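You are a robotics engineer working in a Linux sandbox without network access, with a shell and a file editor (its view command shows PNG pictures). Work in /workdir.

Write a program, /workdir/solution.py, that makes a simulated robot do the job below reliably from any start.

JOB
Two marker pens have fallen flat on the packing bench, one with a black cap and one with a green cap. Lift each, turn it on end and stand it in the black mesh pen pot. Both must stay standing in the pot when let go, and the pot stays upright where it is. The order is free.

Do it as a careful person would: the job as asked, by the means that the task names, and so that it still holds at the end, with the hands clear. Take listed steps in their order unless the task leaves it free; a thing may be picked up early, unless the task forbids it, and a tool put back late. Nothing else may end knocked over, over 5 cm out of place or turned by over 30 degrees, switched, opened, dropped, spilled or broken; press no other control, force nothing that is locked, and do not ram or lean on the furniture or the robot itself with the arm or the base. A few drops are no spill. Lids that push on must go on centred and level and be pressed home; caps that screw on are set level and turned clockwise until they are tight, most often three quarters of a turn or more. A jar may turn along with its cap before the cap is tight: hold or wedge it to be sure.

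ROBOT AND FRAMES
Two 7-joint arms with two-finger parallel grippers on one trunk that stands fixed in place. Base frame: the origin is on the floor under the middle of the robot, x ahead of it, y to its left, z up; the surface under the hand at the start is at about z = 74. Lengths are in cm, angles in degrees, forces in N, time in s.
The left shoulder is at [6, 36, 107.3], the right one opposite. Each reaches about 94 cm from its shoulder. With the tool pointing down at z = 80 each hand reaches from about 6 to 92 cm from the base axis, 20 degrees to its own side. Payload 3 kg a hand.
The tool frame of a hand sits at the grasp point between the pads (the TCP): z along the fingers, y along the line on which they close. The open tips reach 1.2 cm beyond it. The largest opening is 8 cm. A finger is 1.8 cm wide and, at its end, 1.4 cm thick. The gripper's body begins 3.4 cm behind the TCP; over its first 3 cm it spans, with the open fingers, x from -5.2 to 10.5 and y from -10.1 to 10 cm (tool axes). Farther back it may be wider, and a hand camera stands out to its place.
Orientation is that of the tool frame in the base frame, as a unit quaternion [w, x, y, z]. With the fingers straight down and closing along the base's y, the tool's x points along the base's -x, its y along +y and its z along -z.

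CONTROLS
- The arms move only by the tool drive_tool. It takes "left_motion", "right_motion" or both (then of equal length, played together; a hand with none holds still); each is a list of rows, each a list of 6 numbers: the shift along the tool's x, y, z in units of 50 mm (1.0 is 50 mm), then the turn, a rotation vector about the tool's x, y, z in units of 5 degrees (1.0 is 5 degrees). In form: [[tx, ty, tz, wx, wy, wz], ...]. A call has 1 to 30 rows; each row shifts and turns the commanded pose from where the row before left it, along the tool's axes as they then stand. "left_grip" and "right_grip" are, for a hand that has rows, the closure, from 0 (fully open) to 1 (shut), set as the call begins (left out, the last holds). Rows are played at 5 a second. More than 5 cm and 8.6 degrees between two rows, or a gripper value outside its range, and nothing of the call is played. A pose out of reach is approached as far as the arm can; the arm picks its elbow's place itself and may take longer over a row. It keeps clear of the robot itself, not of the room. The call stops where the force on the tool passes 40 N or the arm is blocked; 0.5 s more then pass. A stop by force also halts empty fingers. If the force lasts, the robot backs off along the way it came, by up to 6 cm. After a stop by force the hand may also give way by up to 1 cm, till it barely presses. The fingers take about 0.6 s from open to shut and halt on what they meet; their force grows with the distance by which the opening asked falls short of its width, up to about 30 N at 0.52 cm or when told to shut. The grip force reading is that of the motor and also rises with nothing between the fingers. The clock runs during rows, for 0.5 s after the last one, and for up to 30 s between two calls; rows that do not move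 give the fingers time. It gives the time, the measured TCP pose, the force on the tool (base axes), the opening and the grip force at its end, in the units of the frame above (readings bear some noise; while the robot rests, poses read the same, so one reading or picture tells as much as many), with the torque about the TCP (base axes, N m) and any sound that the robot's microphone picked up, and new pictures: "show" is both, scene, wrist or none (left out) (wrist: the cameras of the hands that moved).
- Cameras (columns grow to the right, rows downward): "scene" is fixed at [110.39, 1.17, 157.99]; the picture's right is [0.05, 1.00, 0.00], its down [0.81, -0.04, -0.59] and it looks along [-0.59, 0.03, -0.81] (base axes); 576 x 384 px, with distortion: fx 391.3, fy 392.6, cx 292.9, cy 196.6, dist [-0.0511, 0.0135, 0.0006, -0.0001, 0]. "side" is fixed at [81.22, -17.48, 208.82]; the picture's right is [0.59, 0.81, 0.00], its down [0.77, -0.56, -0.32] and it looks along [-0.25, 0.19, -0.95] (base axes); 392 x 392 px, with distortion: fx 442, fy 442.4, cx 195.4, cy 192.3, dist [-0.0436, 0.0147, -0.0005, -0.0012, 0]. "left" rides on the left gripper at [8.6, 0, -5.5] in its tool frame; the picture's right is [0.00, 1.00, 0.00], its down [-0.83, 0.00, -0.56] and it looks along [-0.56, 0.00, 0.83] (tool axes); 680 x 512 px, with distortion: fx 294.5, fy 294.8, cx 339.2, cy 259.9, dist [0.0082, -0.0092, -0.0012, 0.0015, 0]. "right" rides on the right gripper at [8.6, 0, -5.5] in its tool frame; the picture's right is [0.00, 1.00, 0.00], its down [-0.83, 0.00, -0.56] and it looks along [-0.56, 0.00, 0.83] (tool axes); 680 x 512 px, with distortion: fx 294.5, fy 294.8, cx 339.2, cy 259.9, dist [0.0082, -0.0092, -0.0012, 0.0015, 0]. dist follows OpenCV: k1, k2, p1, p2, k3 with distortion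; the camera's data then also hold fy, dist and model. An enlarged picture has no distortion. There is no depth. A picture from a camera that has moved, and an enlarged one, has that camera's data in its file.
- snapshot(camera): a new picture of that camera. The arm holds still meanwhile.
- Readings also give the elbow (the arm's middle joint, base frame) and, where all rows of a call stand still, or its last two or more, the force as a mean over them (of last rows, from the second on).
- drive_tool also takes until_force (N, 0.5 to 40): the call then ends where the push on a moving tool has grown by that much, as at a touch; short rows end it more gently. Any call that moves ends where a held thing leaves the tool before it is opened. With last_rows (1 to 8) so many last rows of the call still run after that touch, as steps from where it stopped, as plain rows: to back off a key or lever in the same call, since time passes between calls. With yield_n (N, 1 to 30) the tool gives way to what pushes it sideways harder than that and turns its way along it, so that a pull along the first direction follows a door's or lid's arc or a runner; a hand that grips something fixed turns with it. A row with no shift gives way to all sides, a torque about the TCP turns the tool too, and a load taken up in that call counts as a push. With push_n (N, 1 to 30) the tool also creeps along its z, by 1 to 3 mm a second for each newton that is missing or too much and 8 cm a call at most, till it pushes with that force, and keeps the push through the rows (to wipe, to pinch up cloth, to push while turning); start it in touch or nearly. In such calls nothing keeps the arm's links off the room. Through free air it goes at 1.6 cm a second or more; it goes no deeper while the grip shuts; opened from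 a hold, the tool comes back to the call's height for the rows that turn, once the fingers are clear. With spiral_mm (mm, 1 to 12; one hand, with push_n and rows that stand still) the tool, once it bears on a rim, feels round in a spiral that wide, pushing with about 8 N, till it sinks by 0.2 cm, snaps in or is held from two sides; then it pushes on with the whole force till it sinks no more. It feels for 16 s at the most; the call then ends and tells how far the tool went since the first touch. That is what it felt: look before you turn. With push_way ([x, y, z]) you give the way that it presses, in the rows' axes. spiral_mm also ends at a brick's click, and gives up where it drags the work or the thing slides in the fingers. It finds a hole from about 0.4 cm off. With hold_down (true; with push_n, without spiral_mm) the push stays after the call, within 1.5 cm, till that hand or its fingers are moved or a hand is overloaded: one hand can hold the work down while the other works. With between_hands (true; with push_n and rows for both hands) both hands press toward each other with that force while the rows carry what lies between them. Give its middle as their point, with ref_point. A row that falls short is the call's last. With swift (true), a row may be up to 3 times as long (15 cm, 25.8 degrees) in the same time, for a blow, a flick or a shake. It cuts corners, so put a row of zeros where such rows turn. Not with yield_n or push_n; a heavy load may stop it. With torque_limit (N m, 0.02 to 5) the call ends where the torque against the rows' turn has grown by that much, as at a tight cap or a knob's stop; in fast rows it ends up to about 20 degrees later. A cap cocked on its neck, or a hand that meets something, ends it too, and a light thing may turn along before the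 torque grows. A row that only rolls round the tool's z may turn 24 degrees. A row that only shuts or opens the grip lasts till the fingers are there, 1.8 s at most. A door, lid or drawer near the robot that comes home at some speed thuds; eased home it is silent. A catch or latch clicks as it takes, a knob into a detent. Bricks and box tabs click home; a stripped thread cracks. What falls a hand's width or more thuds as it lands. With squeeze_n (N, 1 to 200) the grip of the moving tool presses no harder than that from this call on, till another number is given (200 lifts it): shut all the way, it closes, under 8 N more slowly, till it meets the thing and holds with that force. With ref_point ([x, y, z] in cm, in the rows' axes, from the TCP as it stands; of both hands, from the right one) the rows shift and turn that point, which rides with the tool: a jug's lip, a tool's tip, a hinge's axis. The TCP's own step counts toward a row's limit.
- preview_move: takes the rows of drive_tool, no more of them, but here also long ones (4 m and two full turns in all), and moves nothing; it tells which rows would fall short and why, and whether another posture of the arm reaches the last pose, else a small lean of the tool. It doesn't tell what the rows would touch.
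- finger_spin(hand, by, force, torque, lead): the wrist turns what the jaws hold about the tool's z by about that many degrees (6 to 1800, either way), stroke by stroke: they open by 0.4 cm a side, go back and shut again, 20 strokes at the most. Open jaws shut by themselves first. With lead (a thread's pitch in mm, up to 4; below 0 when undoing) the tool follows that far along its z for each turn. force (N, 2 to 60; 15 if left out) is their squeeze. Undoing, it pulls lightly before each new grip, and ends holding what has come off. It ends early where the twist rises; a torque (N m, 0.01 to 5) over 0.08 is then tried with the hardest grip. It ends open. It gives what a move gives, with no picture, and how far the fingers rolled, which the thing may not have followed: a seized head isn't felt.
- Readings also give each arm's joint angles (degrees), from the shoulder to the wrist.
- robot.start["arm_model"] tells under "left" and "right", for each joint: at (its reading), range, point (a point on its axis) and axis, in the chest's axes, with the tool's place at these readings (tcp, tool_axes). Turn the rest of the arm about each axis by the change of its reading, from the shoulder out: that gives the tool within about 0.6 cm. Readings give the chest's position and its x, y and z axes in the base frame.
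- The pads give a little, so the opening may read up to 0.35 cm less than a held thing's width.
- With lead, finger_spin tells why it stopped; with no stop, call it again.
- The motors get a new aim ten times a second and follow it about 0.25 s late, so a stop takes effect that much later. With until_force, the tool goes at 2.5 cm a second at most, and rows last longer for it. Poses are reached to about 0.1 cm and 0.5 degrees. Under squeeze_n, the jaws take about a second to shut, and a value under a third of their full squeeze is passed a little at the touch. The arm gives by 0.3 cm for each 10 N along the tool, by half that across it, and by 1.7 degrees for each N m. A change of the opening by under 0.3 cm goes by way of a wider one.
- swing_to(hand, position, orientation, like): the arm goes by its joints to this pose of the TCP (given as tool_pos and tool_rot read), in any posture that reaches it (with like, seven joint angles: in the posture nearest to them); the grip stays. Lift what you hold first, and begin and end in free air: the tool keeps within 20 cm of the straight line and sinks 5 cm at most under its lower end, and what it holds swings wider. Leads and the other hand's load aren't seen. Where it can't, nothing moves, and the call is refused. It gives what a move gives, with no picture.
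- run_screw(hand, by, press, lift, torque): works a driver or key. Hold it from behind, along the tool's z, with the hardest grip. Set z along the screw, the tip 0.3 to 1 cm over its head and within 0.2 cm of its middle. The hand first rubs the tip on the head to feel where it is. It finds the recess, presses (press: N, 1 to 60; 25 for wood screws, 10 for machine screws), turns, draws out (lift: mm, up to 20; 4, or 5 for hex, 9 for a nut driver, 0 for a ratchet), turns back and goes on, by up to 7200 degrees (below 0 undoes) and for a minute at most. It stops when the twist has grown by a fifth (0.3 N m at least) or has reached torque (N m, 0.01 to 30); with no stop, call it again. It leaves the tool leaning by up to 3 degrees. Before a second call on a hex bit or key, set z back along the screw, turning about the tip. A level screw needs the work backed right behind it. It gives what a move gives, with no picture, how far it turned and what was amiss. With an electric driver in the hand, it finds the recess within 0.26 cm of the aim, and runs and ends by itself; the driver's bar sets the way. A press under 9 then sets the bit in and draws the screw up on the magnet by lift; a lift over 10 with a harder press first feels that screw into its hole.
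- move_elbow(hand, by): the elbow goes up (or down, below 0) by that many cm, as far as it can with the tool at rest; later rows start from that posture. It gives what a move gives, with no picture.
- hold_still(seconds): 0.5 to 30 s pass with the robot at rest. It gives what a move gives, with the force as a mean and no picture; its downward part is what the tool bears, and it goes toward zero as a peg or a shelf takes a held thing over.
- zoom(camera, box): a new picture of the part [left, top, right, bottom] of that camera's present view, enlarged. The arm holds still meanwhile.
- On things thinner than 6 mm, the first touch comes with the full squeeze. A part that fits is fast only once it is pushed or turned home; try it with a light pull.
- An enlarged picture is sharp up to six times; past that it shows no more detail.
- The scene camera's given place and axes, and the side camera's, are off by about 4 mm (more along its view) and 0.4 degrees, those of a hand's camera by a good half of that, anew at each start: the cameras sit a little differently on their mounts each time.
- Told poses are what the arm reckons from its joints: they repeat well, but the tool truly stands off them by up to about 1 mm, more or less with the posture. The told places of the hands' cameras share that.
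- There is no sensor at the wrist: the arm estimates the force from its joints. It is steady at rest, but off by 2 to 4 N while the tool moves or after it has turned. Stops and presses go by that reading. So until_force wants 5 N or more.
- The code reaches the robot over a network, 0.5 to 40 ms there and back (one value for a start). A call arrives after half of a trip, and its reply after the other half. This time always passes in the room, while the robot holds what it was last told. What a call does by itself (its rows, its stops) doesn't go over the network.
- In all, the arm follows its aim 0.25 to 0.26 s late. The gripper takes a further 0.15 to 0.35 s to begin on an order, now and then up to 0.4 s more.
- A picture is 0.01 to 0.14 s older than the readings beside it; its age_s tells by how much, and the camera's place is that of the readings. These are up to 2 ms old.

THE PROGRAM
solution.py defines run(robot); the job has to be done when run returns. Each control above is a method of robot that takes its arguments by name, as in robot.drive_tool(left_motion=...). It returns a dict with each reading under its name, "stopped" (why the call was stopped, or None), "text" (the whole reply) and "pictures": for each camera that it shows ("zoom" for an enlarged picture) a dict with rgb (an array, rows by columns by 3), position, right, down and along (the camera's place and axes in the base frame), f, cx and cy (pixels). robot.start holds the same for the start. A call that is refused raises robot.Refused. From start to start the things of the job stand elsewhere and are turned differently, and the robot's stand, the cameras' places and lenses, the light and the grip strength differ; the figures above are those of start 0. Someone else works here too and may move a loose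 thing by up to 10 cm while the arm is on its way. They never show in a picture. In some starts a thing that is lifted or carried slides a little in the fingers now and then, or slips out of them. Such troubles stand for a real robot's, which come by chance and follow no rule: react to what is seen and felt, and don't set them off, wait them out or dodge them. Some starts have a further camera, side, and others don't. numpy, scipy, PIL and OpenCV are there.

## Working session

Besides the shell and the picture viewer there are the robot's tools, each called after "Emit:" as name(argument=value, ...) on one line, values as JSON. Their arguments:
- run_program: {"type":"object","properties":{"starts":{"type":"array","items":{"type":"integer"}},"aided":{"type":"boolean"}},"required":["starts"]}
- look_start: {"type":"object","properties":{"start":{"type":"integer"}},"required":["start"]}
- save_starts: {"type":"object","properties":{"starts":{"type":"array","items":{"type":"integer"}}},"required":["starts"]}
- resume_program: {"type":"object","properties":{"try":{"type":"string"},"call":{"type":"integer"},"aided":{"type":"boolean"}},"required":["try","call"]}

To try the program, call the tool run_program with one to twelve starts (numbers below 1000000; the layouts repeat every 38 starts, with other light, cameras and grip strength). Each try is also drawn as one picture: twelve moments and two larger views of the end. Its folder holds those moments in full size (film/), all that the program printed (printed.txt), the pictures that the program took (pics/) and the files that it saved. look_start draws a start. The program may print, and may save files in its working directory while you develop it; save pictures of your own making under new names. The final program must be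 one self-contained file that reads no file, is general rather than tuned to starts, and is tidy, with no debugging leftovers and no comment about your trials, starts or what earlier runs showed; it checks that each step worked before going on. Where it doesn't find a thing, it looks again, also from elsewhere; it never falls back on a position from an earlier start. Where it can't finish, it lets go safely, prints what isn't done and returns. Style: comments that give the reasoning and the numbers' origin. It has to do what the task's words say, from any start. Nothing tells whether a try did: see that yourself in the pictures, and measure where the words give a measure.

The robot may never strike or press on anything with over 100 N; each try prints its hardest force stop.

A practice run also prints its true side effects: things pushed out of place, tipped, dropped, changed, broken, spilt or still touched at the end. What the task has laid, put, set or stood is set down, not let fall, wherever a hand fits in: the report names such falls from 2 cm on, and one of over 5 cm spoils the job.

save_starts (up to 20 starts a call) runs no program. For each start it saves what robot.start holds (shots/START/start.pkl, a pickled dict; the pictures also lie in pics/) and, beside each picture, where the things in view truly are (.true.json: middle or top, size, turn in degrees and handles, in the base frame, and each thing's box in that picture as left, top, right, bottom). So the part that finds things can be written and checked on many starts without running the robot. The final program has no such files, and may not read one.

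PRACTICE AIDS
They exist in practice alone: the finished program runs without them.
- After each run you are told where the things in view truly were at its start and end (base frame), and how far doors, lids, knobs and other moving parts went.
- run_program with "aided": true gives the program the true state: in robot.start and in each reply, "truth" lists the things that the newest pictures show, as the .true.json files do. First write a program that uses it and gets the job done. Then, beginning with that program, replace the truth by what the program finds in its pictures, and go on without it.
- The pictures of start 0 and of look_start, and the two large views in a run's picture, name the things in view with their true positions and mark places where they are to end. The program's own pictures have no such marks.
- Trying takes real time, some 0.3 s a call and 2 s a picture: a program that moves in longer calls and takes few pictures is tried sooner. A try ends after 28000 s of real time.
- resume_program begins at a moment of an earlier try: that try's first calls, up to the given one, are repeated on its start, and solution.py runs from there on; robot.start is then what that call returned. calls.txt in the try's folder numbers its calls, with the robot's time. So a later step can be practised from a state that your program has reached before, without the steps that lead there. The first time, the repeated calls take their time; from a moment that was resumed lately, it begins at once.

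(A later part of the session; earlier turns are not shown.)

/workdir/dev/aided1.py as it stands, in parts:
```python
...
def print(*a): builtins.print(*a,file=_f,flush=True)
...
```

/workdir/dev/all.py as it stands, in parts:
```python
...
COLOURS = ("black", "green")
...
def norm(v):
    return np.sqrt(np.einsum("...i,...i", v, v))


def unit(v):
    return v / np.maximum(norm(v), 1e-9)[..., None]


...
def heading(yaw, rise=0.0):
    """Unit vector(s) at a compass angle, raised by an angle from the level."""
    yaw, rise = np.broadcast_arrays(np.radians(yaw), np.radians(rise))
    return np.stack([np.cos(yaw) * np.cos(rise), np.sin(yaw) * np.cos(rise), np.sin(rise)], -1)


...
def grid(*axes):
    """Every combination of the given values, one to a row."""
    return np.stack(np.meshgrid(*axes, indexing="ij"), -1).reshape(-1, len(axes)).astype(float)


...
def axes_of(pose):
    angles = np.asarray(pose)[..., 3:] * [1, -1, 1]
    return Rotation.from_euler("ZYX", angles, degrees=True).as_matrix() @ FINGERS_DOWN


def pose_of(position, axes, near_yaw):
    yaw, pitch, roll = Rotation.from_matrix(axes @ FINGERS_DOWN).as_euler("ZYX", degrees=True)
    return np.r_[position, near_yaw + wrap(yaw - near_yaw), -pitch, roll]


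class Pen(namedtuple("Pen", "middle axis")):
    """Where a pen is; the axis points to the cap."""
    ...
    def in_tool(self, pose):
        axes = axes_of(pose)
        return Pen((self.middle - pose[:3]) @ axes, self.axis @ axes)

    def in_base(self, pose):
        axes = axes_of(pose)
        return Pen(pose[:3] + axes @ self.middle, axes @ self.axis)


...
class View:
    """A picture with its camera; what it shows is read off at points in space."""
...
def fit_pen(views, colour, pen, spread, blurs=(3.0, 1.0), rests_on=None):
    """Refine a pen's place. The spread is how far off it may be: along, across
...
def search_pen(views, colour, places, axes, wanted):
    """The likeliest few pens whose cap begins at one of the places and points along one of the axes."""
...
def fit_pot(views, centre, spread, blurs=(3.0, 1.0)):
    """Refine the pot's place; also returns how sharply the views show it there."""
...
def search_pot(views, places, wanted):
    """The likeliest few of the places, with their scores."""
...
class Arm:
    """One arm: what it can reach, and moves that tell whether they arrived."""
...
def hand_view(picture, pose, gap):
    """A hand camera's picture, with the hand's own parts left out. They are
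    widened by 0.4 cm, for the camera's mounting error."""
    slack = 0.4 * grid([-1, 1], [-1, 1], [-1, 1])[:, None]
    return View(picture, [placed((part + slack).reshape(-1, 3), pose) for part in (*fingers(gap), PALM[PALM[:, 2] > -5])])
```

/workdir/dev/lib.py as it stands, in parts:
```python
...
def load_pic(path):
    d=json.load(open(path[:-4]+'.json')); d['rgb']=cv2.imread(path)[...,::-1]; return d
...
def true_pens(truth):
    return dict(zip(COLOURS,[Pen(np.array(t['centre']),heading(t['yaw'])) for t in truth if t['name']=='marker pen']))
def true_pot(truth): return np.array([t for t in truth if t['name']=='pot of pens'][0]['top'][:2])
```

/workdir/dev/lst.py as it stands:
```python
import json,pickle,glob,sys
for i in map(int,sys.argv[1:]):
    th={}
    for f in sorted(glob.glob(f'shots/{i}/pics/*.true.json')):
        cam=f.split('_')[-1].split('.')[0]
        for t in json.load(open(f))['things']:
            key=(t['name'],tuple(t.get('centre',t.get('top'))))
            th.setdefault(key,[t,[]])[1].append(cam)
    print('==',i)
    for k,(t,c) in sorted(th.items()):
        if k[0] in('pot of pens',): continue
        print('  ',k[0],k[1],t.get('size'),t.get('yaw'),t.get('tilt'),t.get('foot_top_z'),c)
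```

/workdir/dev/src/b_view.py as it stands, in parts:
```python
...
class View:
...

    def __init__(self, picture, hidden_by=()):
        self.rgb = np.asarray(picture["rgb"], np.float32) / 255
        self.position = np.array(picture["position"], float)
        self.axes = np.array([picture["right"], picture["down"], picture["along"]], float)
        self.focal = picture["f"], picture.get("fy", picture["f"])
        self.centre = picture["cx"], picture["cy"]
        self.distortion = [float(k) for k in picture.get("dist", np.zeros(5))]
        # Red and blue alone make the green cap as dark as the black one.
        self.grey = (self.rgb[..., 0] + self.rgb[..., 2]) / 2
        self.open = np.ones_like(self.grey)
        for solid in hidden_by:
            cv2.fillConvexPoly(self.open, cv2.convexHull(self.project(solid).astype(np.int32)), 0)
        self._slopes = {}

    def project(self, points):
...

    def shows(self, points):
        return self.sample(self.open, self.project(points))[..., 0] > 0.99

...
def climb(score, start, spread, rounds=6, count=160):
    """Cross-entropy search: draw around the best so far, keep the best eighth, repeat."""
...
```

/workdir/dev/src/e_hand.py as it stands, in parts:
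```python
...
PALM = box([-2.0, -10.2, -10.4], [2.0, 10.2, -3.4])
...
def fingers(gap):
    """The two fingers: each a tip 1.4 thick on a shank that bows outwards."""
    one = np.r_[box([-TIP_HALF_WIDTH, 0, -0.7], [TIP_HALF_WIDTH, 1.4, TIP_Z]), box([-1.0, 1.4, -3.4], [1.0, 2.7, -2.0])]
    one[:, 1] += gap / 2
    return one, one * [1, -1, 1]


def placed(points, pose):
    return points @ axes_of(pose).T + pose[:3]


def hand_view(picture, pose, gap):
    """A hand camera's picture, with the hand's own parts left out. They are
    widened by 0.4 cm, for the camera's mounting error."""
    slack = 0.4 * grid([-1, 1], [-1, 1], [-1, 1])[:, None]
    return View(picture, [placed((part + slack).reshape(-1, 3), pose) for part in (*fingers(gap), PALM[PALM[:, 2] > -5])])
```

```bash
cd /workdir; python -c "
import cv2,numpy as np
ims=[cv2.resize(cv2.imread(f'shots/{i}/pics/000_scene.png'),(400,267),interpolation=cv2.INTER_AREA) for i in range(20)]
for i,im in enumerate(ims): cv2.putText(im,str(i),(5,25),0,0.8,(0,0,255),2)
cv2.imwrite('dev/m1.png',np.vstack([np.hstack(ims[k:k+4]) for k in range(0,20,4)]))"; python dev/lst.py 0 9 13 18 7 16 2; cat dev/aided1.py
```

```text
== 0
   marker pen (48.2, 23.3, 74.9) [13.5, 2.0, 1.8] 24.0 0 [74.0, 75.8] ['left', 'right', 'scene', 'side']
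   marker pen (54.7, -24.2, 74.9) [13.5, 2.0, 1.8] -53.0 0 [74.0, 75.8] ['left', 'right', 'scene', 'side']
   parcel scale (81.7, -24.5, 77.0) [32.0, 38.5, 6.0] -90.0 0 [74.0, 80.0] ['left', 'right', 'scene', 'side']
   pen pot (84.4, 22.7, 78.9) [8.0, 8.0, 9.8] -172.0 0 [74.0, 83.8] ['left', 'right', 'scene', 'side']
   tare button (65.5, -32.0, 77.7) None None None None ['left', 'right', 'scene', 'side']
== 9
   marker pen (46.6, 7.4, 74.9) [13.5, 2.0, 1.8] 155.0 0 [74.0, 75.8] ['left', 'right', 'scene', 'side']
   marker pen (52.6, -24.0, 74.9) [13.5, 2.0, 1.8] 4.0 0 [74.0, 75.8] ['left', 'right', 'scene', 'side']
   pen pot (85.6, 6.8, 78.9) [8.0, 8.0, 9.8] -71.0 0 [74.0, 83.8] ['left', 'right', 'scene', 'side']
   tare button (65.5, -32.0, 77.7) None None None None ['left', 'right', 'scene', 'side']
== 13
   marker pen (57.7, -56.5, 74.9) [13.5, 2.0, 1.8] 72.0 0 [74.0, 75.8] ['left', 'right', 'scene', 'side']
   marker pen (70.0, 5.9, 74.9) [13.5, 2.0, 1.8] 15.0 0 [74.0, 75.8] ['left', 'right', 'scene', 'side']
   pen pot (86.7, -19.1, 78.9) [8.0, 8.0, 9.8] 87.0 0 [74.0, 83.8] ['left', 'right', 'scene', 'side']
   small box (73.0, 41.4, 77.5) [20.0, 14.9, 7.0] -92.0 0 [74.0, 81.0] ['left', 'right', 'scene', 'side']
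   small box lid (70.9, 41.5, 79.5) None None None None ['left', 'right', 'scene', 'side']
   tare button (65.5, -57.0, 77.7) None None None None ['left', 'right', 'scene', 'side']
== 18
   marker pen (64.7, -28.5, 74.9) [13.5, 2.0, 1.8] -10.0 0 [74.0, 75.8] ['left', 'right', 'scene', 'side']
   marker pen (65.7, 23.7, 74.9) [13.5, 2.0, 1.8] 67.0 0 [74.0, 75.8] ['left', 'right', 'scene', 'side']
   pen pot (75.0, -15.2, 78.9) [8.0, 8.0, 9.8] 78.0 0 [74.0, 83.8] ['left', 'right', 'scene', 'side']
== 7
   marker pen (56.4, 39.8, 74.9) [13.5, 2.0, 1.8] -19.0 0 [74.0, 75.8] ['left', 'right', 'scene', 'side']
   marker pen (85.3, -20.7, 74.9) [13.5, 2.0, 1.8] 66.0 0 [74.0, 75.8] ['left', 'right', 'scene', 'side']
   pen pot (78.2, 25.0, 78.9) [8.0, 8.0, 9.8] -68.0 0 [74.0, 83.8] ['left', 'right', 'scene', 'side']
== 16
   marker pen (68.5, 40.3, 74.9) [13.5, 2.0, 1.8] -139.0 0 [74.0, 75.8] ['left', 'right', 'scene', 'side']
   marker pen (83.8, -19.6, 74.9) [13.5, 2.0, 1.8] 177.0 0 [74.0, 75.8] ['left', 'right', 'scene', 'side']
   pen pot (76.4, 23.9, 78.9) [8.0, 8.0, 9.8] -123.0 0 [74.0, 83.8] ['left', 'right', 'scene', 'side']
   small box (78.1, 57.5, 77.5) [20.0, 14.9, 7.0] -92.0 0 [74.0, 81.0] ['left', 'right', 'scene', 'side']
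   small box lid (75.9, 57.6, 79.5) None None None None ['left', 'right', 'scene', 'side']
== 2
   marker pen (51.0, -7.1, 74.9) [13.5, 2.0, 1.8] -17.0 0 [74.0, 75.8] ['left', 'right', 'scene', 'side']
   marker pen (74.9, 36.5, 74.9) [13.5, 2.0, 1.8] 40.0 0 [74.0, 75.8] ['left', 'right', 'scene', 'side']
   parcel scale (81.8, -49.5, 77.0) [32.0, 38.5, 6.0] -90.0 0 [74.0, 80.0] ['left', 'right', 'scene', 'side']
   pen pot (86.9, -8.9, 78.9) [8.0, 8.0, 9.8] 50.0 0 [74.0, 83.8] ['left', 'right', 'scene', 'side']
   relay box (69.0, 76.0, 76.0) [7.0, 5.0, 4.0] -82.0 0 [74.0, 78.0] ['left', 'right', 'scene', 'side']
   small box lid (70.9, 57.6, 79.5) None None None None ['left', 'right', 'scene', 'side']
import numpy as np, pickle
from scipy.spatial.transform import Rotation as Ro
import builtins
_f=open('log.txt','w')
def print(*a): builtins.print(*a,file=_f,flush=True)
SH={'left':np.array([6,36.]),'right':np.array([6,-36.])}
DOWN=np.diag([-1.,1,-1])
def rot(yaw,pitch): # pitch>0: fingers point towards heading
    return Ro.from_euler('ZY',[yaw,-pitch],degrees=True).as_matrix()@DOWN
def wrap(a): return (a+180)%360-180
def hd(y): return np.array([np.cos(np.radians(y)),np.sin(np.radians(y)),0])
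class B:
    def __init__(s,robot):
        s.r=robot; s.last=robot.start; s.log=[]
        s.cur={h:np.r_[robot.start[h+'_tool_pos'],0,0] for h in SH}
    def pose(s,h):
        q=s.last[h+'_tool_rot']; return np.array(s.last[h+'_tool_pos']),Ro.from_quat(q[1:]+q[:1]).as_matrix()
    def go(s,h,*wps,step=4,**kw):
        p,R=s.pose(h); rows=[]; c=s.cur[h]
        for w in wps:
            w=np.array(w,float); n=int(max(np.linalg.norm(w[:3]-c[:3])/step,np.linalg.norm(w[3:]-c[3:])/7.5))+1
            for t in np.arange(1,n+1)/n:
                m=c+(w-c)*t; R2=rot(*m[3:])
                rows.append(list(np.r_[R.T@(m[:3]-p)/5,Ro.from_matrix(R.T@R2).as_rotvec(degrees=True)/5])); p,R=m[:3],R2
            c=w
        s.cur[h]=c
        if 'grip' in kw: kw[h+'_grip']=kw.pop('grip')
        for i in range(0,len(rows),30):
            a=s.last=s.r.drive_tool(**{h+'_motion':rows[i:i+30]},**kw)
            s.log.append((h,rows[i:i+30],{k:v for k,v in a.items() if k!='pictures'}))
        print(a['time_s'],h,np.round(c,1),'err',np.round(s.pose(h)[0]-c[:3],2),a['stopped'],'q',a[h+'_joint angles'],'gap',a[h+'_finger_gap'],'F',a[h+'_force'])
        if kw.get('show'): print('      ',[(t['name'][:3],t['centre'],t['yaw'],t['tilt']) for t in a['truth'] if t['name'] in('marker pen','pen pot')])
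        return a
def run(robot):
    b=B(robot)
    try: job(b,robot)
    finally: pickle.dump(b.log,open('log.pkl','wb'))
def job(b,robot):
    G=48
    for k in range(2):
        T=b.last['truth']
        pens=[t for t in T if t['name']=='marker pen' and t['centre'][2]<76]
        pot=np.array([t for t in T if t['name']=='pot of pens'][0]['top'])
        pen=pens[0]; c=np.array(pen['centre'])
        h=min(SH,key=lambda h:max(np.linalg.norm(c[:2]-SH[h])+8,np.linalg.norm(pot[:2]-SH[h])))
        o='left' if h=='right' else 'right'; sg=1 if h=='left' else -1
        b.go(o,[42,-sg*48,104,0,0])
        az=np.degrees(np.arctan2(*(c[:2]-SH[h])[::-1]))
        # heading points from free end to gripped end
        opts=[]
        for e in (0,180):
            rel=wrap(sg*(pen['yaw']+e-az)+45)-45
            opts.append((abs(rel+45)+(100 if abs(rel)<60 and np.linalg.norm(c[:2]-SH[h])>58 else 0),az+sg*rel))
        yaw=min(opts)[1]
        g=c+hd(yaw)*4.25; g[2]=75.65
        b.go(h,[g[0],g[1],95,yaw,0],[g[0],g[1],83,yaw,G-90],grip=0.45,show='wrist')
        pen=min([t for t in b.last['truth'] if t['name']=='marker pen'],key=lambda t:np.linalg.norm(t['centre']-c)); c=np.array(pen['centre'])
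        yaw+=wrap(2*(pen['yaw']-yaw))/2
        g=c+hd(yaw)*4.25; g[2]=75.65
        b.go(h,[g[0],g[1],78,yaw,G-90],show='wrist')
        b.go(h,[*g,yaw,G-90],until_force=8,step=1)
        b.go(h,[*g,yaw,G-90],grip=1,show='wrist')
        b.go(h,[g[0],g[1],90,yaw,G-90],show='wrist')
        pot=np.array([t for t in b.last['truth'] if t['name']=='pot of pens'][0]['top'])
        az=np.degrees(np.arctan2(*(pot[:2]-SH[h])[::-1]))
        lean=8 if k==0 else -3
        def tcp(foot):
            R=rot(az,G-lean); d=R@[np.sin(np.radians(G)),0,np.cos(np.radians(G))]; n=R@[np.cos(np.radians(G)),0,-np.sin(np.radians(G))]
            return [*(foot-11*d+0.75*n),az,G-lean]
        b.go(h,[g[0],g[1],98,yaw,0],tcp(pot+[0,0,14]-8*hd(az)),show='wrist')
        pot=np.array([t for t in b.last['truth'] if t['name']=='pot of pens'][0]['top'])
        foot=pot+hd(az)*(0.6 if k==0 else -1.9)+[0,0,0.3]
        b.go(h,tcp(foot+[0,0,11.5]),show='wrist')
        b.go(h,tcp(foot+[0,0,5]),step=1.5,show='wrist')
        b.go(h,tcp(foot),step=1,until_force=8,show='wrist')
        b.go(h,tcp(foot),grip=0.62,show='wrist')
        b.go(h,tcp(foot+[0,0,4]-3*hd(az)),tcp(foot+[0,0,12]-6*hd(az)),step=1.5,show='wrist')
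        b.go(h,[*(pot+[0,0,30]-10*hd(az)),az,0],grip=0,show='both')
```

View /workdir/dev/m1.png

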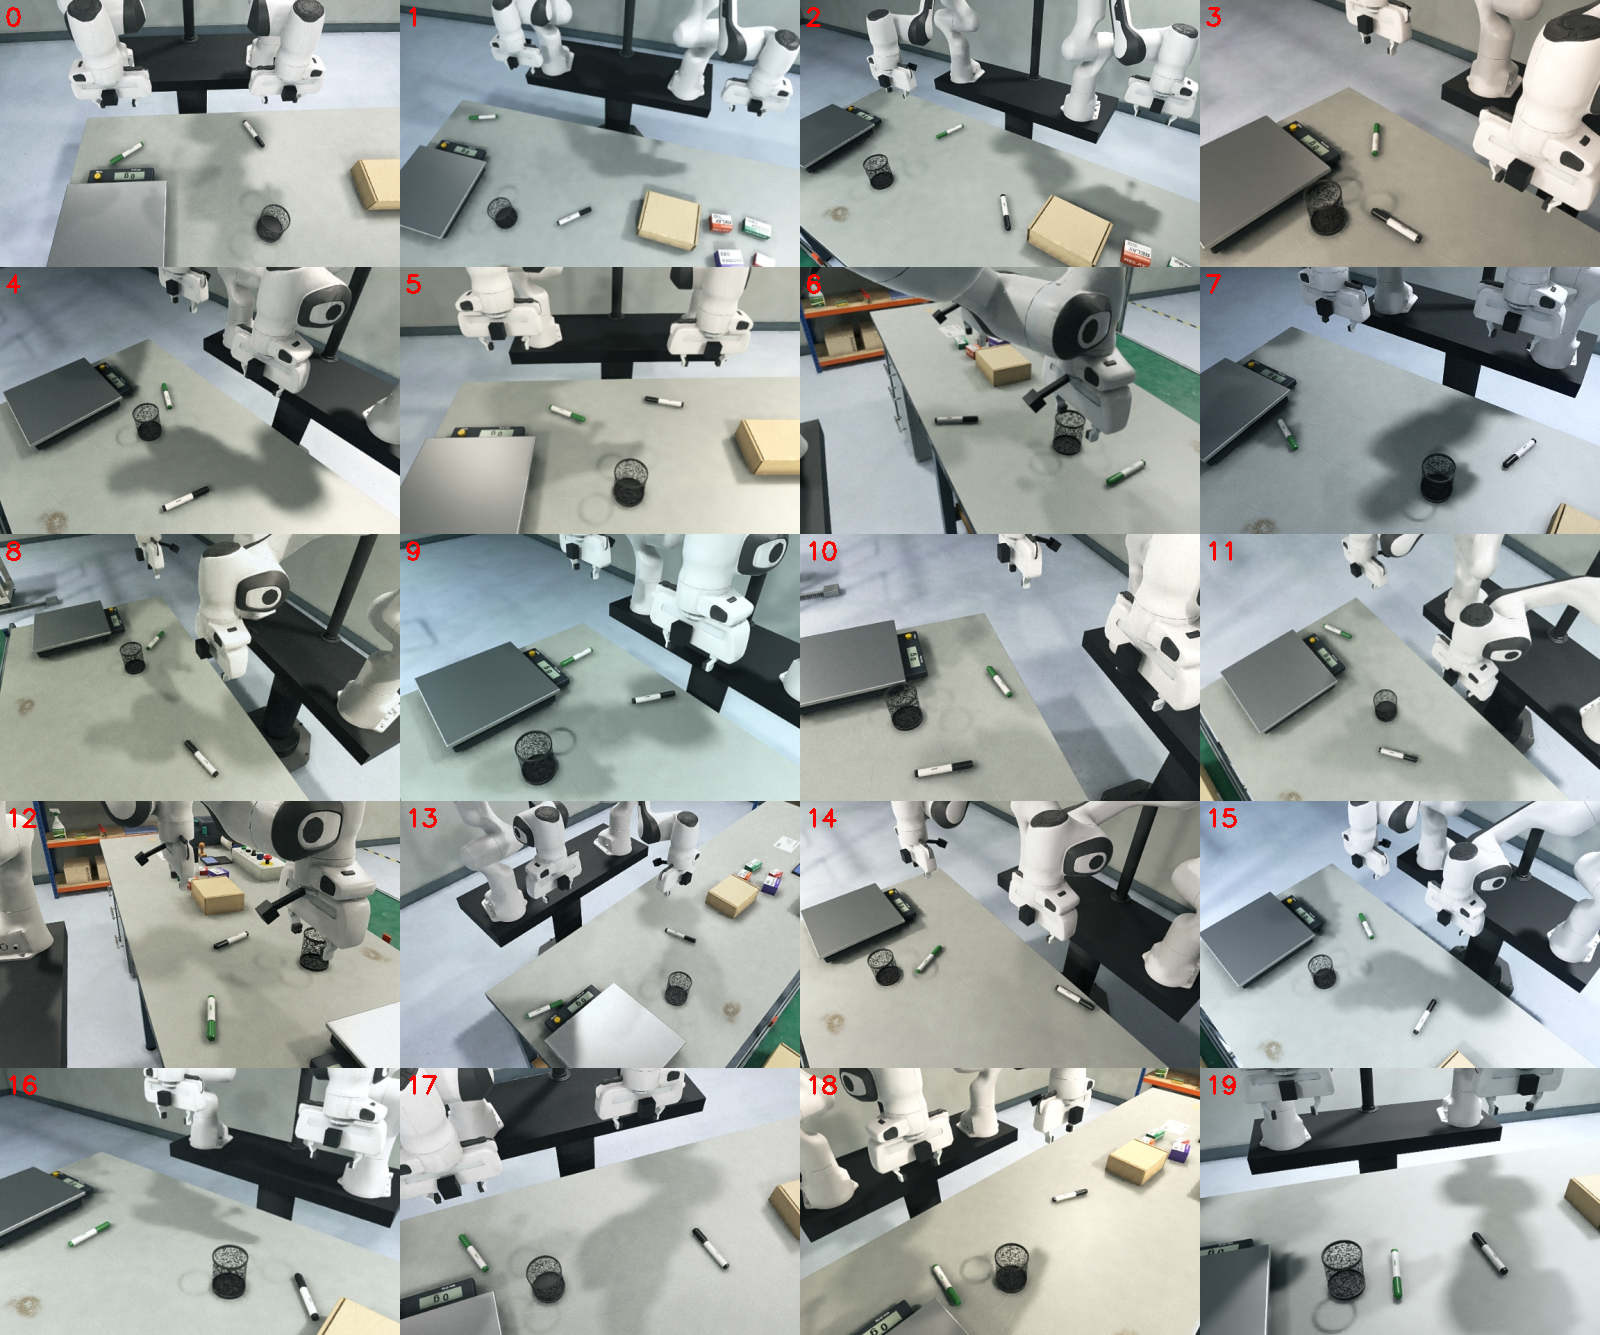

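```bash
cd /workdir/dev; sed -i 's/^PAD=.*/PAD=np.array([[[.88,0.1,.88],[.88,.9,.88]],[[.88,1.0,.8],[.88,1.0,-.63]],[[.88,.96,-.63],[.88,.2,-.63]],[[.88,.9,-.63],[-.88,.9,-.63]],[[-.88,.9,-.63],[-.88,0,-.63]],[[-.88,0,-.63],[-.88,0,0]],[[.88,1.4,.9],[.88,1.4,-.5]]])/' t_pad.py; python t_pad.py
cat > t_search.py <<'E'
from lib import *
class R: pass
for s in range(20):
    r=R(); r.start=pickle.load(open(f'../shots/{s}/start.pkl','rb'))
    truth={}
    for f in sorted(glob.glob(f'../shots/{s}/pics/*.true.json')):
        t=json.load(open(f))['things']
        if sum(x['name']=='marker pen' for x in t)==2 and any(x['name']=='pot of pens' for x in t): truth=t
    arms={h:Arm(r,h) for h in('left','right')}
    V=[hand_view(p,arms[k].pose,arms[k].gap) if k in arms else View(p) for k,p in r.start['pictures'].items()]
    t0=time.time(); F=search_pot(V,grid(np.arange(36,104,.6),np.arange(-75,75,.6)),3); o=f'{s} {len(V)} pot {time.time()-t0:.1f}s '+' '.join(f'{norm(c-true_pot(truth)):.1f}/{q:.2f}' for c,q in F)
    for col in COLOURS:
        t0=time.time(); T=true_pens(truth)[col]
        F=search_pen(V,col,grid(np.arange(34,104,.6),np.arange(-80,80,.6),[74.9]),heading(np.arange(0,360,7.5)),3); dt=time.time()-t0
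        o+=f' | {col} {dt:.1f}s '
        for p in F:
            p2,q=fit_pen(V,col,p,[.6,.6,0,4,0],rests_on=74.05)
            o+=f'{norm(p.middle-T.middle):.1f}/{q:.2f} '
    print(o)
E
python t_search.py
```

```text
[0.55 0.47 0.52 0.55 0.56 0.55 0.55 0.49 0.56 0.54 0.53 0.51 0.58 0.49 0.49 0.48 0.55 0.53 0.53 0.47 0.53 0.55 0.59 0.49 0.55 0.56 0.55 0.53 0.61 0.57 0.59 0.52 0.58 0.58 0.61 0.54 0.51 0.57 0.48
 0.55]
[ 0.02  0.03 -0.13  0.54 -0.11 -0.13 -0.03 -0.07] [0.1  0.12 0.27 0.04 0.27 0.23 0.12 0.14] [0.23 0.24 0.71 0.61 0.45 0.53 0.26 0.26]
0 4 pot 0.3s 1.1/1.54 44.5/0.08 55.4/0.07 | black 0.4s 0.3/0.93 4.0/0.66 42.8/0.58  | green 0.4s 0.5/0.84 
1 4 pot 0.3s 1.4/0.43 91.0/0.20 33.2/0.06 | black 0.3s 0.6/0.67 49.6/0.60 50.1/0.42  | green 0.3s 0.8/0.85 8.9/0.29 
2 4 pot 0.4s 0.9/0.86 34.9/0.10 46.3/0.10 | black 0.4s 0.6/0.93 78.3/0.51 82.7/0.37  | green 0.4s 0.7/0.82 9.0/0.37 8.9/0.37 
3 4 pot 0.3s 0.7/0.65 4.7/0.17 29.9/0.11 | black 0.3s 0.5/1.00 6.5/0.59 26.9/0.54  | green 0.6s 0.3/0.80 9.0/0.39 7.7/0.33 
4 4 pot 0.3s 0.4/0.90 5.9/0.22 23.8/0.12 | black 0.3s 0.8/0.96 30.2/0.51 32.3/0.55  | green 0.3s 0.3/0.89 8.7/0.34 2.0/0.89 
5 4 pot 0.3s 0.4/0.62 46.8/0.16 41.5/0.06 | black 0.3s 0.2/0.94 31.6/0.44 54.0/0.55  | green 0.3s 0.6/0.92 2.0/0.92 
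6 4 pot 0.3s 0.5/1.28 29.8/0.09 48.7/0.08 | black 0.5s 0.5/0.99 3.8/0.67 35.2/0.61  | green 0.5s 0.4/0.87 1.6/0.87 89.3/0.40 
7 4 pot 0.3s 0.3/1.13 41.7/0.15 45.1/0.05 | black 0.3s 0.1/1.04 69.2/0.69 70.0/0.69  | green 0.3s 0.5/0.88 1.6/0.88 3.4/0.84 
8 4 pot 0.3s 1.0/0.85 36.8/0.08 43.9/0.07 | black 0.3s 0.3/1.02 78.7/0.47 49.2/0.52  | green 0.4s 0.4/0.94 
9 4 pot 0.3s 0.3/0.94 24.4/0.05 | black 0.3s 0.6/0.94 37.4/0.46 34.0/0.44  | green 0.3s 0.2/0.81 1.9/0.82 
10 4 pot 0.3s 0.4/0.93 19.0/0.15 26.6/0.10 | black 0.3s 0.5/0.92 36.6/0.47 41.6/0.55  | green 0.3s 0.2/0.99 99.5/0.37 101.2/0.34 
11 4 pot 0.3s 0.2/1.29 12.2/0.13 29.1/0.11 | black 0.3s 0.6/0.92 10.9/0.48 42.8/0.44  | green 0.3s 0.6/0.89 1.7/0.46 3.7/0.27 
12 4 pot 0.3s 0.4/0.09 39.2/0.06 66.5/0.06 | black 0.5s 0.6/0.94 55.1/0.55 61.7/0.55  | green 0.4s 0.3/0.71 8.7/0.26 
13 4 pot 0.3s 0.3/0.88 33.0/0.13 42.1/0.11 | black 0.3s 0.1/0.89 64.4/0.65 67.5/0.57  | green 0.2s 0.2/0.84 8.2/0.52 121.1/0.30 
14 4 pot 0.3s 0.4/0.81 46.4/0.16 40.0/0.14 | black 0.4s 0.0/0.98 57.2/0.58 56.4/0.56  | green 0.3s 0.2/0.91 8.5/0.45 8.8/0.45 
15 4 pot 0.3s 0.3/0.88 23.0/0.09 | black 0.3s 0.0/0.85 63.8/0.62 67.5/0.59  | green 0.3s 0.2/0.97 5.0/0.27 8.8/0.38 
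16 4 pot 0.3s 0.5/1.30 68.0/0.24 61.2/0.12 | black 0.3s 0.5/0.93 4.3/0.71 87.6/0.60  | green 0.3s 0.5/0.76 8.5/0.36 1.3/0.76 
17 4 pot 0.3s 0.2/0.82 24.7/0.07 38.8/0.06 | black 0.3s 0.5/0.96 67.1/0.64 50.9/0.48  | green 0.3s 0.4/0.96 2.3/0.96 8.5/0.37 
18 4 pot 0.3s 0.4/1.48 46.6/0.36 22.1/0.13 | black 0.3s 0.7/0.96 59.5/0.54 58.5/0.54  | green 0.3s 0.3/0.95 8.5/0.41 
19 4 pot 0.3s 0.1/1.46 43.3/0.29 32.8/0.17 | black 0.3s 0.6/1.01 28.9/0.57 31.0/0.59  | green 0.3s 0.2/0.97 8.2/0.42 7.7/0.35 
```

View /workdir/dev/m1.png

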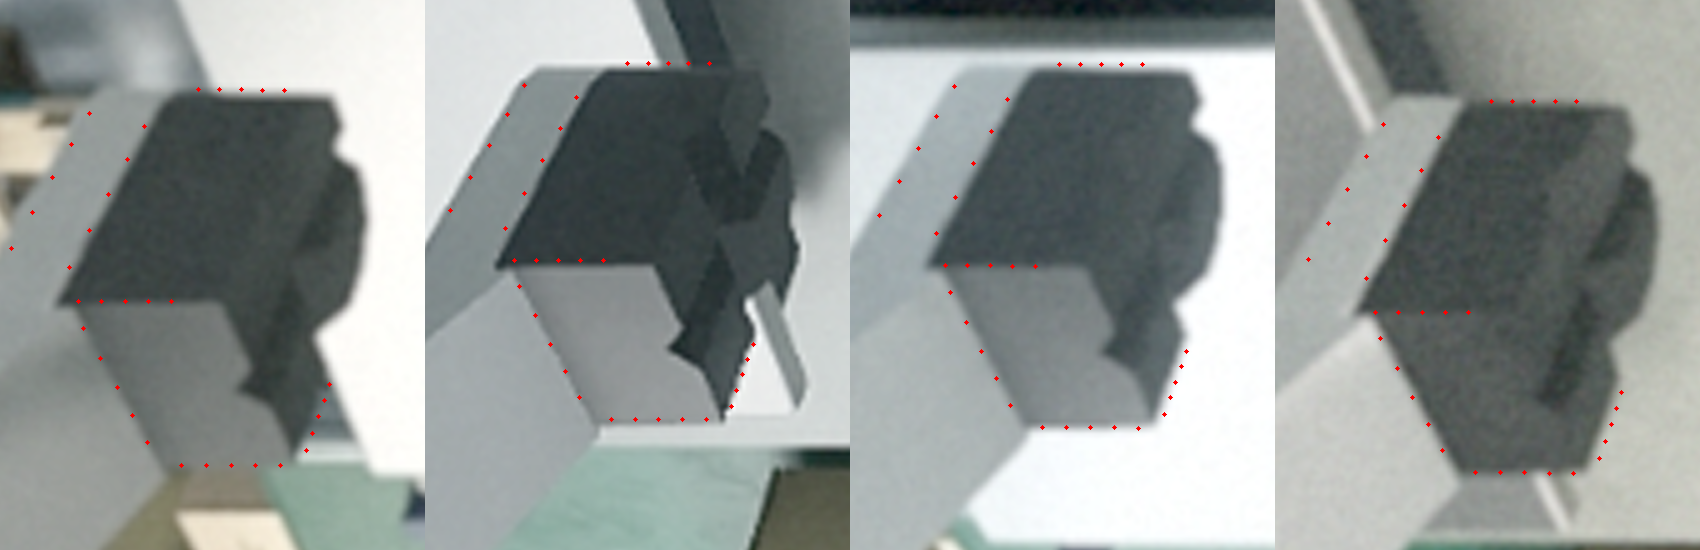

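```bash
cd /workdir; for r in runs/003_* runs/004_*; do echo $r $(ls $r/pics/*.png | wc -l); done; ls runs/003_start5/pics/*.png | xargs -n1 basename | tr '\n' ' '; cut -c1-220 runs/003_start5/log.txt | tail -8
```

```text
runs/003_start12 48
runs/003_start15 52
runs/003_start4 50
runs/003_start5 6
runs/004_start126 30
runs/004_start129 30
runs/004_start164 28
runs/004_start167 30
runs/004_start202 9
runs/004_start205 11
runs/004_start50 9
runs/004_start53 11
runs/004_start88 30
runs/004_start91 11
000_left.png 000_right.png 000_scene.png 000_side.png 002_right.png 002_scene.png cut: runs/003_start5/log.txt: No such file or directory
```

```bash
cd /workdir; ls runs/004_start126/pics/*.png | xargs -n1 basename | tr '\n' ' '; cut -c1-200 runs/004_start126/log.txt | tail -16; python - <<'E'
import glob,cv2,numpy as np
ims=[]
for s in (126,129,167,88):
    F=[f for f in sorted(glob.glob(f'runs/004_start{s}/pics/*.png')) if 'left' in f or 'right' in f]
    for f in [F[-7],F[-6],F[-4],F[-1]]:
        im=cv2.resize(cv2.imread(f),(440,330),interpolation=cv2.INTER_AREA); cv2.putText(im,f'{s} '+f.split('/')[-1][:-4],(5,18),0,0.6,(0,0,255),2); ims.append(im)
cv2.imwrite('dev/m1.png',np.vstack([np.hstack(ims[k:k+4]) for k in range(0,len(ims),4)]))
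E
```

```text
000_left.png 000_right.png 000_scene.png 000_side.png 002_left.png 004_left.png 006_left.png 007_left.png 008_left.png 010_left.png 011_left.png 012_left.png 014_left.png 015_left.png 016_left.png 016_scene.png 018_right.png 020_right.png 021_right.png 023_right.png 025_right.png 026_right.png 028_right.png 029_right.png 030_right.png 032_right.png 033_right.png 034_right.png 036_right.png 036_scene.png 48.5 right [ 55.2  17.9  90.  215.  -42. ] err [ 0.03 -0.05 -0.07] None q [66.4, 38.3, -24.6, 109.6, -29.3, -7.0, -132.3] gap 1.71 F [-0.4, 1.2, -1.3]
       [('mar', [58.8, 20.2, 89.2], -146.0, 124), ('mar', [49.2, -14.2, 74.9], -110.0, 0), ('pen', [84.8, -2.6, 78.9], 70.0, 0)]
56.9 right [76.2 -6.2 99.3 23.  51. ] err [ 0.02  0.03 -0.06] None q [28.3, 33.8, 3.3, 97.3, 73.3, -7.4, -69.2] gap 1.71 F [-1.2, 1.8, -3.0]
       [('mar', [76.9, -5.7, 95.0], -136.0, 87), ('mar', [49.2, -14.2, 74.9], -110.0, 0), ('pen', [84.8, -2.6, 78.9], 70.0, 0)]
58.6 right [81.8 -3.9 97.1 23.  51. ] err [-0.01 -0.2  -0.05] None q [37.7, 45.7, -11.7, 84.2, 62.9, -0.1, -52.0] gap 1.71 F [-1.8, 2.3, -1.6]
       [('mar', [82.5, -3.5, 92.8], -143.0, 87), ('mar', [49.2, -14.2, 74.9], -110.0, 0), ('pen', [84.8, -2.6, 78.9], 70.0, 0)]
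61.1 right [81.8 -3.9 90.6 23.  51. ] err [ 0.04  0.16 -0.03] None q [29.9, 52.7, 0.1, 79.3, 65.7, -6.1, -61.2] gap 1.71 F [-1.2, 2.3, -1.3]
       [('mar', [82.6, -3.2, 86.3], -143.0, 88), ('mar', [49.2, -14.2, 74.9], -110.0, 0), ('pen', [84.8, -2.6, 78.9], 70.0, 0)]
63.6 right [81.8 -3.9 85.6 23.  51. ] err [-0.04 -0.03  0.03] None q [19.4, 60.3, 17.2, 73.2, 67.9, -14.1, -75.9] gap 1.71 F [-0.2, 2.4, -1.5]
       [('mar', [82.5, -3.4, 81.4], -144.0, 87), ('mar', [49.2, -14.2, 74.9], -110.0, 0), ('pen', [84.8, -2.6, 78.9], 70.0, 0)]
64.8 right [81.8 -3.9 85.6 23.  51. ] err [-0.01 -0.01 -0.05] None q [22.1, 59.9, 12.8, 73.2, 69.2, -12.2, -74.0] gap 3.09 F [0.5, 0.7, -0.8]
       [('mar', [82.6, -3.3, 81.2], -134.0, 88), ('mar', [49.2, -14.2, 74.9], -110.0, 0), ('pen', [84.8, -2.6, 78.9], 70.0, 0)]
67.4 right [76.3 -6.2 97.6 23.  51. ] err [ 0.06  0.02 -0.04] None q [24.5, 36.2, 8.5, 95.3, 76.6, -9.9, -75.0] gap 3.09 F [0.2, 1.7, -0.6]
       [('mar', [82.8, -3.1, 81.1], -97.0, 90), ('mar', [49.2, -14.2, 74.9], -110.0, 0), ('pen', [84.8, -2.6, 78.9], 70.0, 0)]
69.7 right [ 75.6  -6.5 104.4  23.    0. ] err [-0.1   0.04  0.03] None q [45.5, 48.6, -40.5, 58.6, 29.2, 81.7, -11.7] gap 7.98 F [0.5, -1.5, -0.5]
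       [('mar', [82.8, -3.1, 81.1], -97.0, 90), ('mar', [49.2, -14.2, 74.9], -110.0, 0), ('pen', [84.8, -2.6, 78.9], 70.0, 0)]
```

View /workdir/dev/m1.png

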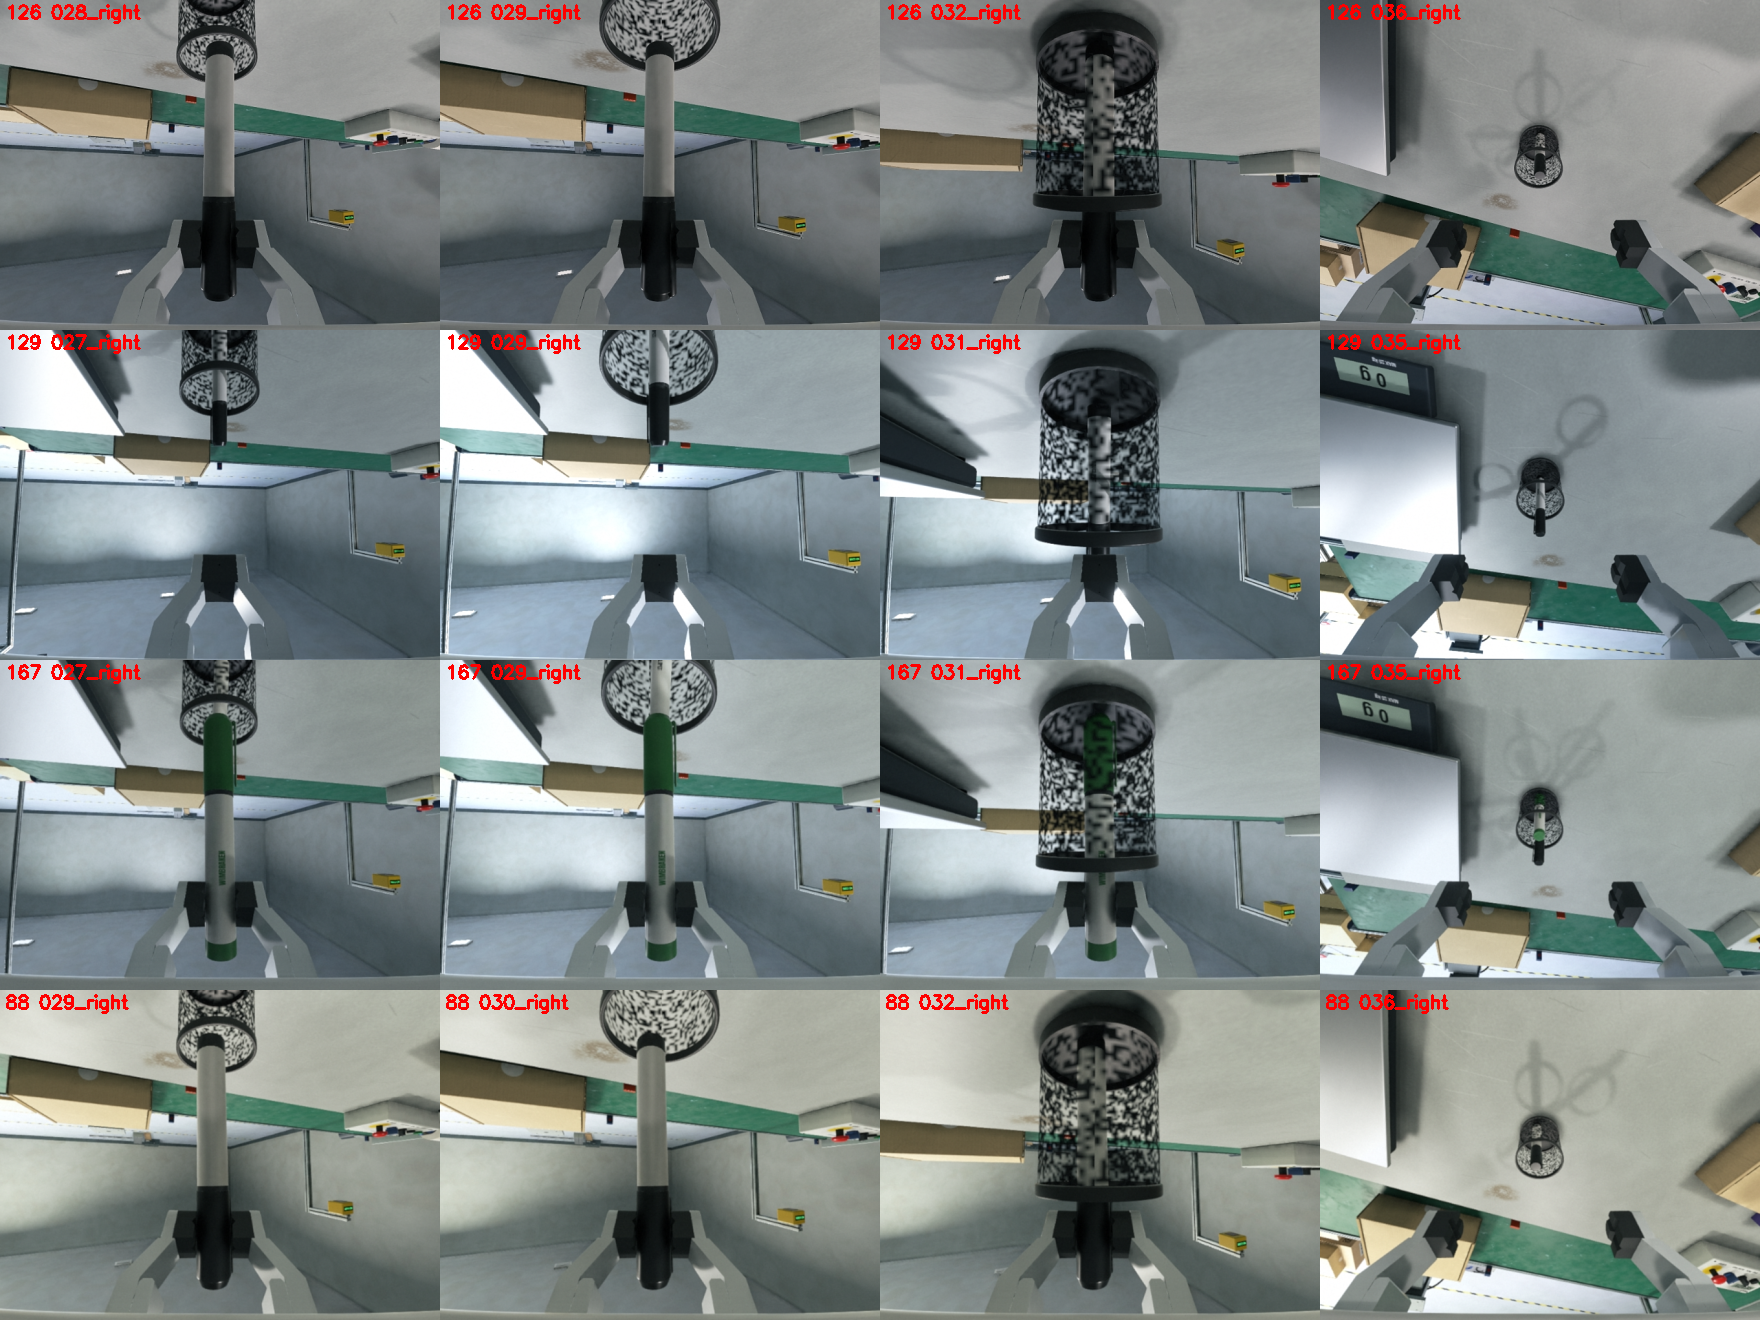

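```bash
cd /workdir/dev; python - <<'E'
s=open('src/e_hand.py').read()
i=s.index('def hand_view')
s=s[:i]+'''def hand_view(picture, pose, gap, offset=np.zeros(3)):
    """A hand camera's picture, with its place corrected and the hand's own parts left out."""
    view = View(picture)
    view.position += axes_of(pose) @ offset
    slack = 0.3 * grid([-1, 1], [0, 1], [-1, 1])[:, None]
    for part in (*fingers(gap), PALM[PALM[:, 2] > -5]):
        view.open *= ~view.covered(placed(part + slack * [1, np.sign(part[0, 1]), 1], pose))
    return view


# Edges of one dark finger pad that the hand's camera sees, with y from the pad's face.
PAD_EDGES = np.array([[[0.88, 0.1, 0.85], [0.88, 0.9, 0.85]], [[0.88, 0.97, 0.8], [0.88, 0.97, -0.63]],
                      [[0.88, 0.96, -0.63], [0.88, 0.2, -0.63]], [[0.88, 0.9, -0.63], [-0.88, 0.9, -0.63]],
                      [[-0.88, 0.9, -0.63], [-0.88, 0, -0.63]], [[-0.88, 0, -0.63], [-0.88, 0, 0]]])


def camera_offset(picture, pose, gap):
    """How far the hand's camera sits off its told place (tool axes), from where it sees the open pads."""
    view = View(picture)
    edges = PAD_EDGES + [0, gap / 2, 0]
    first, last = placed(np.r_[edges, edges * [1, -1, 1]], pose).swapaxes(0, 1)
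    points = np.concatenate(np.linspace(first, last, 7)[1:-1])
    tangents = np.tile(unit(last - first), (5, 1))

    def score(offsets, blur):
        rise = view.edges(points - offsets[:, None], tangents, np.cross(tangents, view.axes[2]), blur)
        return np.sqrt(np.abs(rise)).mean(1)

    ticks = np.linspace(-0.6, 0.6, 19)      # three times the mounting error that is given
    offsets = grid(ticks, ticks, 1.5 * ticks[::2]) @ view.axes
    return climb(lambda x: score(x, 1.0), offsets[score(offsets, 1.5).argmax()], [0.08] * 3) @ axes_of(pose)


'''
open('src/e_hand.py','w').write(s)
s=open('src/b_view.py').read()
s=s.replace("def __init__(self, picture, hidden_by=()):","def __init__(self, picture):")
s=s.replace('''        for solid in hidden_by:
            cv2.fillConvexPoly(self.open, cv2.convexHull(self.project(solid).astype(np.int32)), 0)
''','')
s=s.replace('''    def shows(self''','''    def covered(self, solid):
        """The pixels that the convex hull of some points covers."""
        hull = cv2.convexHull(self.project(solid).reshape(-1, 2).round().astype(np.int32))
        return cv2.fillConvexPoly(np.zeros(self.grey.shape, np.uint8), hull, 1) > 0

    def shows(self''')
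open('src/b_view.py','w').write(s)
E
cat > t_held.py <<'E'
from lib import *
def pose_from(r,h):
    ax=Rotation.from_quat(np.roll(r[h+'_tool_rot'],-1)).as_matrix(); return pose_of(np.array(r[h+'_tool_pos']),ax,0)
ims=[]
for s in (126,129,164,167,88):
    d=f'../runs/004_start{s}'; L=pickle.load(open(d+'/log.pkl','rb'))
    off={}
    for h in('left','right'):
        p=load_pic(f'{d}/pics/000_{h}.png')
        # pose of the tool from the camera's told place
        cam=np.array([p['right'],p['down'],p['along']]); ct=np.array([[0,1,0],[-.829,0,-.559],[-.559,0,.829]])
        k=[int(f.split('/')[-1][:3]) for f in sorted(glob.glob(f'{d}/pics/*_{h}.png'))][1]
        p1=load_pic(f'{d}/pics/{k:03d}_{h}.png'); po=pose_from(L[k-1][2],h)
        c1=np.array([p1['right'],p1['down'],p1['along']]); T=cam.T@c1
        pose=pose_of(np.array(p['position'])+T@(po[:3]-p1['position']),T@axes_of(po),0)
        off[h]=camera_offset(p,pose,7.99)
    print(s,off)
    for f in sorted(glob.glob(d+'/pics/*t.png'))[2:]:
        k=int(f.split('/')[-1][:3]); h=f.split('_')[-1][:-4]; r=L[k-1][2]; pose=pose_from(r,h); gap=r[h+'_finger_gap']
        if not 1<gap<2.2 : continue
        pens=[t for t in r['truth'] if t['name']=='marker pen']; i=np.argmin([norm(t['centre']-pose[:3]) for t in pens]); t=pens[i]
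        o=f'{k} z{pose[2]:.0f} p{pose[4]:.0f} true {(t["centre"]-pose[:3])@axes_of(pose)} '
        for of in (np.zeros(3),off[h]):
            v=hand_view(load_pic(f),pose,gap,of); dd=np.array([np.sin(np.radians(48)),0,np.cos(np.radians(48))]); t0=time.time()
            p,q=max([fit_pen([v],COLOURS[i],Pen(np.array([2.7,0,3.4]),dd*e).in_base(pose),[.5,.15,.4,1,4],(6,2)) for e in(1,-1)],key=lambda x:x[1])
            pt=p.in_tool(pose)
            o+=f'| {(p.middle-t["centre"])@axes_of(pose)} g{np.degrees(np.arctan(pt.axis[0]/pt.axis[2])):.1f} q{q:.2f} {time.time()-t0:.2f}s '
            if pose[4]>20:
                c,q=fit_pot([v],true_pot(r['truth'])+[.3,-.3],.6,(6,2)); o+=f'pot {c-true_pot(r["truth"])} {q:.2f} '
        print(o)
E
python t_held.py
```

```text
126 {'left': array([ 0.23, -0.05, -0.09]), 'right': array([ 0.69,  0.19, -0.48])}
20 z90 p-42 true [2.71 0.07 3.39] | [-1.11  0.35  1.26] g35.2 q0.28 0.10s | [-1.68 -0.56  2.29] g42.6 q0.39 0.10s 
21 z99 p46 true [2.73 0.2  3.36] | [-0.27  0.14 -0.16] g48.7 q0.00 0.09s pot [1.34 0.24] 0.00 | [-0.26  0.15 -0.17] g48.6 q0.00 0.09s pot [1.34 0.24] 0.00 
23 z97 p51 true [2.82 0.24 3.36] | [-0.23  0.05 -0.3 ] g46.2 q0.00 0.09s pot [1.34 0.24] 0.00 | [-0.23  0.05 -0.3 ] g46.1 q0.00 0.10s pot [1.34 0.24] 0.00 
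25 z86 p51 true [2.82 0.17 3.33] | [-0.24  0.13 -0.26] g46.4 q0.00 0.09s pot [0.22 0.22] 0.06 | [-0.23  0.13 -0.26] g46.3 q0.00 0.09s pot [-0.85  0.25] 0.06 Traceback (most recent call last):
  File "/workdir/dev/t_held.py", line 19, in <module>
    k=int(f.split('/')[-1][:3]); h=f.split('_')[-1][:-4]; r=L[k-1][2]; pose=pose_from(r,h); gap=r[h+'_finger_gap']
                                                            ~^^^^^
IndexError: list index out of range
```

```bash
cd /workdir/dev; cat ../runs/004_start126/pics/004_left.json; head -8 ../runs/004_start126/calls.txt | cut -c1-200; python - <<'E'
s=open('t_held.py').read()
s=s.replace("    off={}\n","    off={}; shown=[i for i,l in enumerate(open(d+'/calls.txt')) if 'show' in l]; L=[L[i] for i in shown]; FS=sorted(glob.glob(d+'/pics/*t.png'))[2:]; L={int(f.split('/')[-1][:3])-1:l for f,l in zip(FS,L)}\n")
open('t_held.py','w').write(s)
E
python t_held.py
```

```text
{"position": [65.48, 15.46, 87.79], "right": [0.3387, -0.9409, -0.0063], "down": [-0.9326, -0.3349, -0.1348], "along": [0.1247, 0.0515, -0.9909], "f": 294.5, "cx": 339.2, "cy": 259.9, "fy": 294.8, "dist": [0.0082, -0.0092, -0.0012, 0.0015, 0], "model": "radial", "age_s": 0.023}1 2.1 s drive_tool
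2 8.3 s drive_tool
3 9.2 s drive_tool
4 10.7 s drive_tool
5 11.9 s drive_tool
6 13.3 s drive_tool
7 19.0 s drive_tool
8 20.1 s drive_toolTraceback (most recent call last):
  File "/workdir/dev/t_held.py", line 13, in <module>
    p1=load_pic(f'{d}/pics/{k:03d}_{h}.png'); po=pose_from(L[k-1][2],h)
                                                           ~^^^^^
KeyError: 1
```

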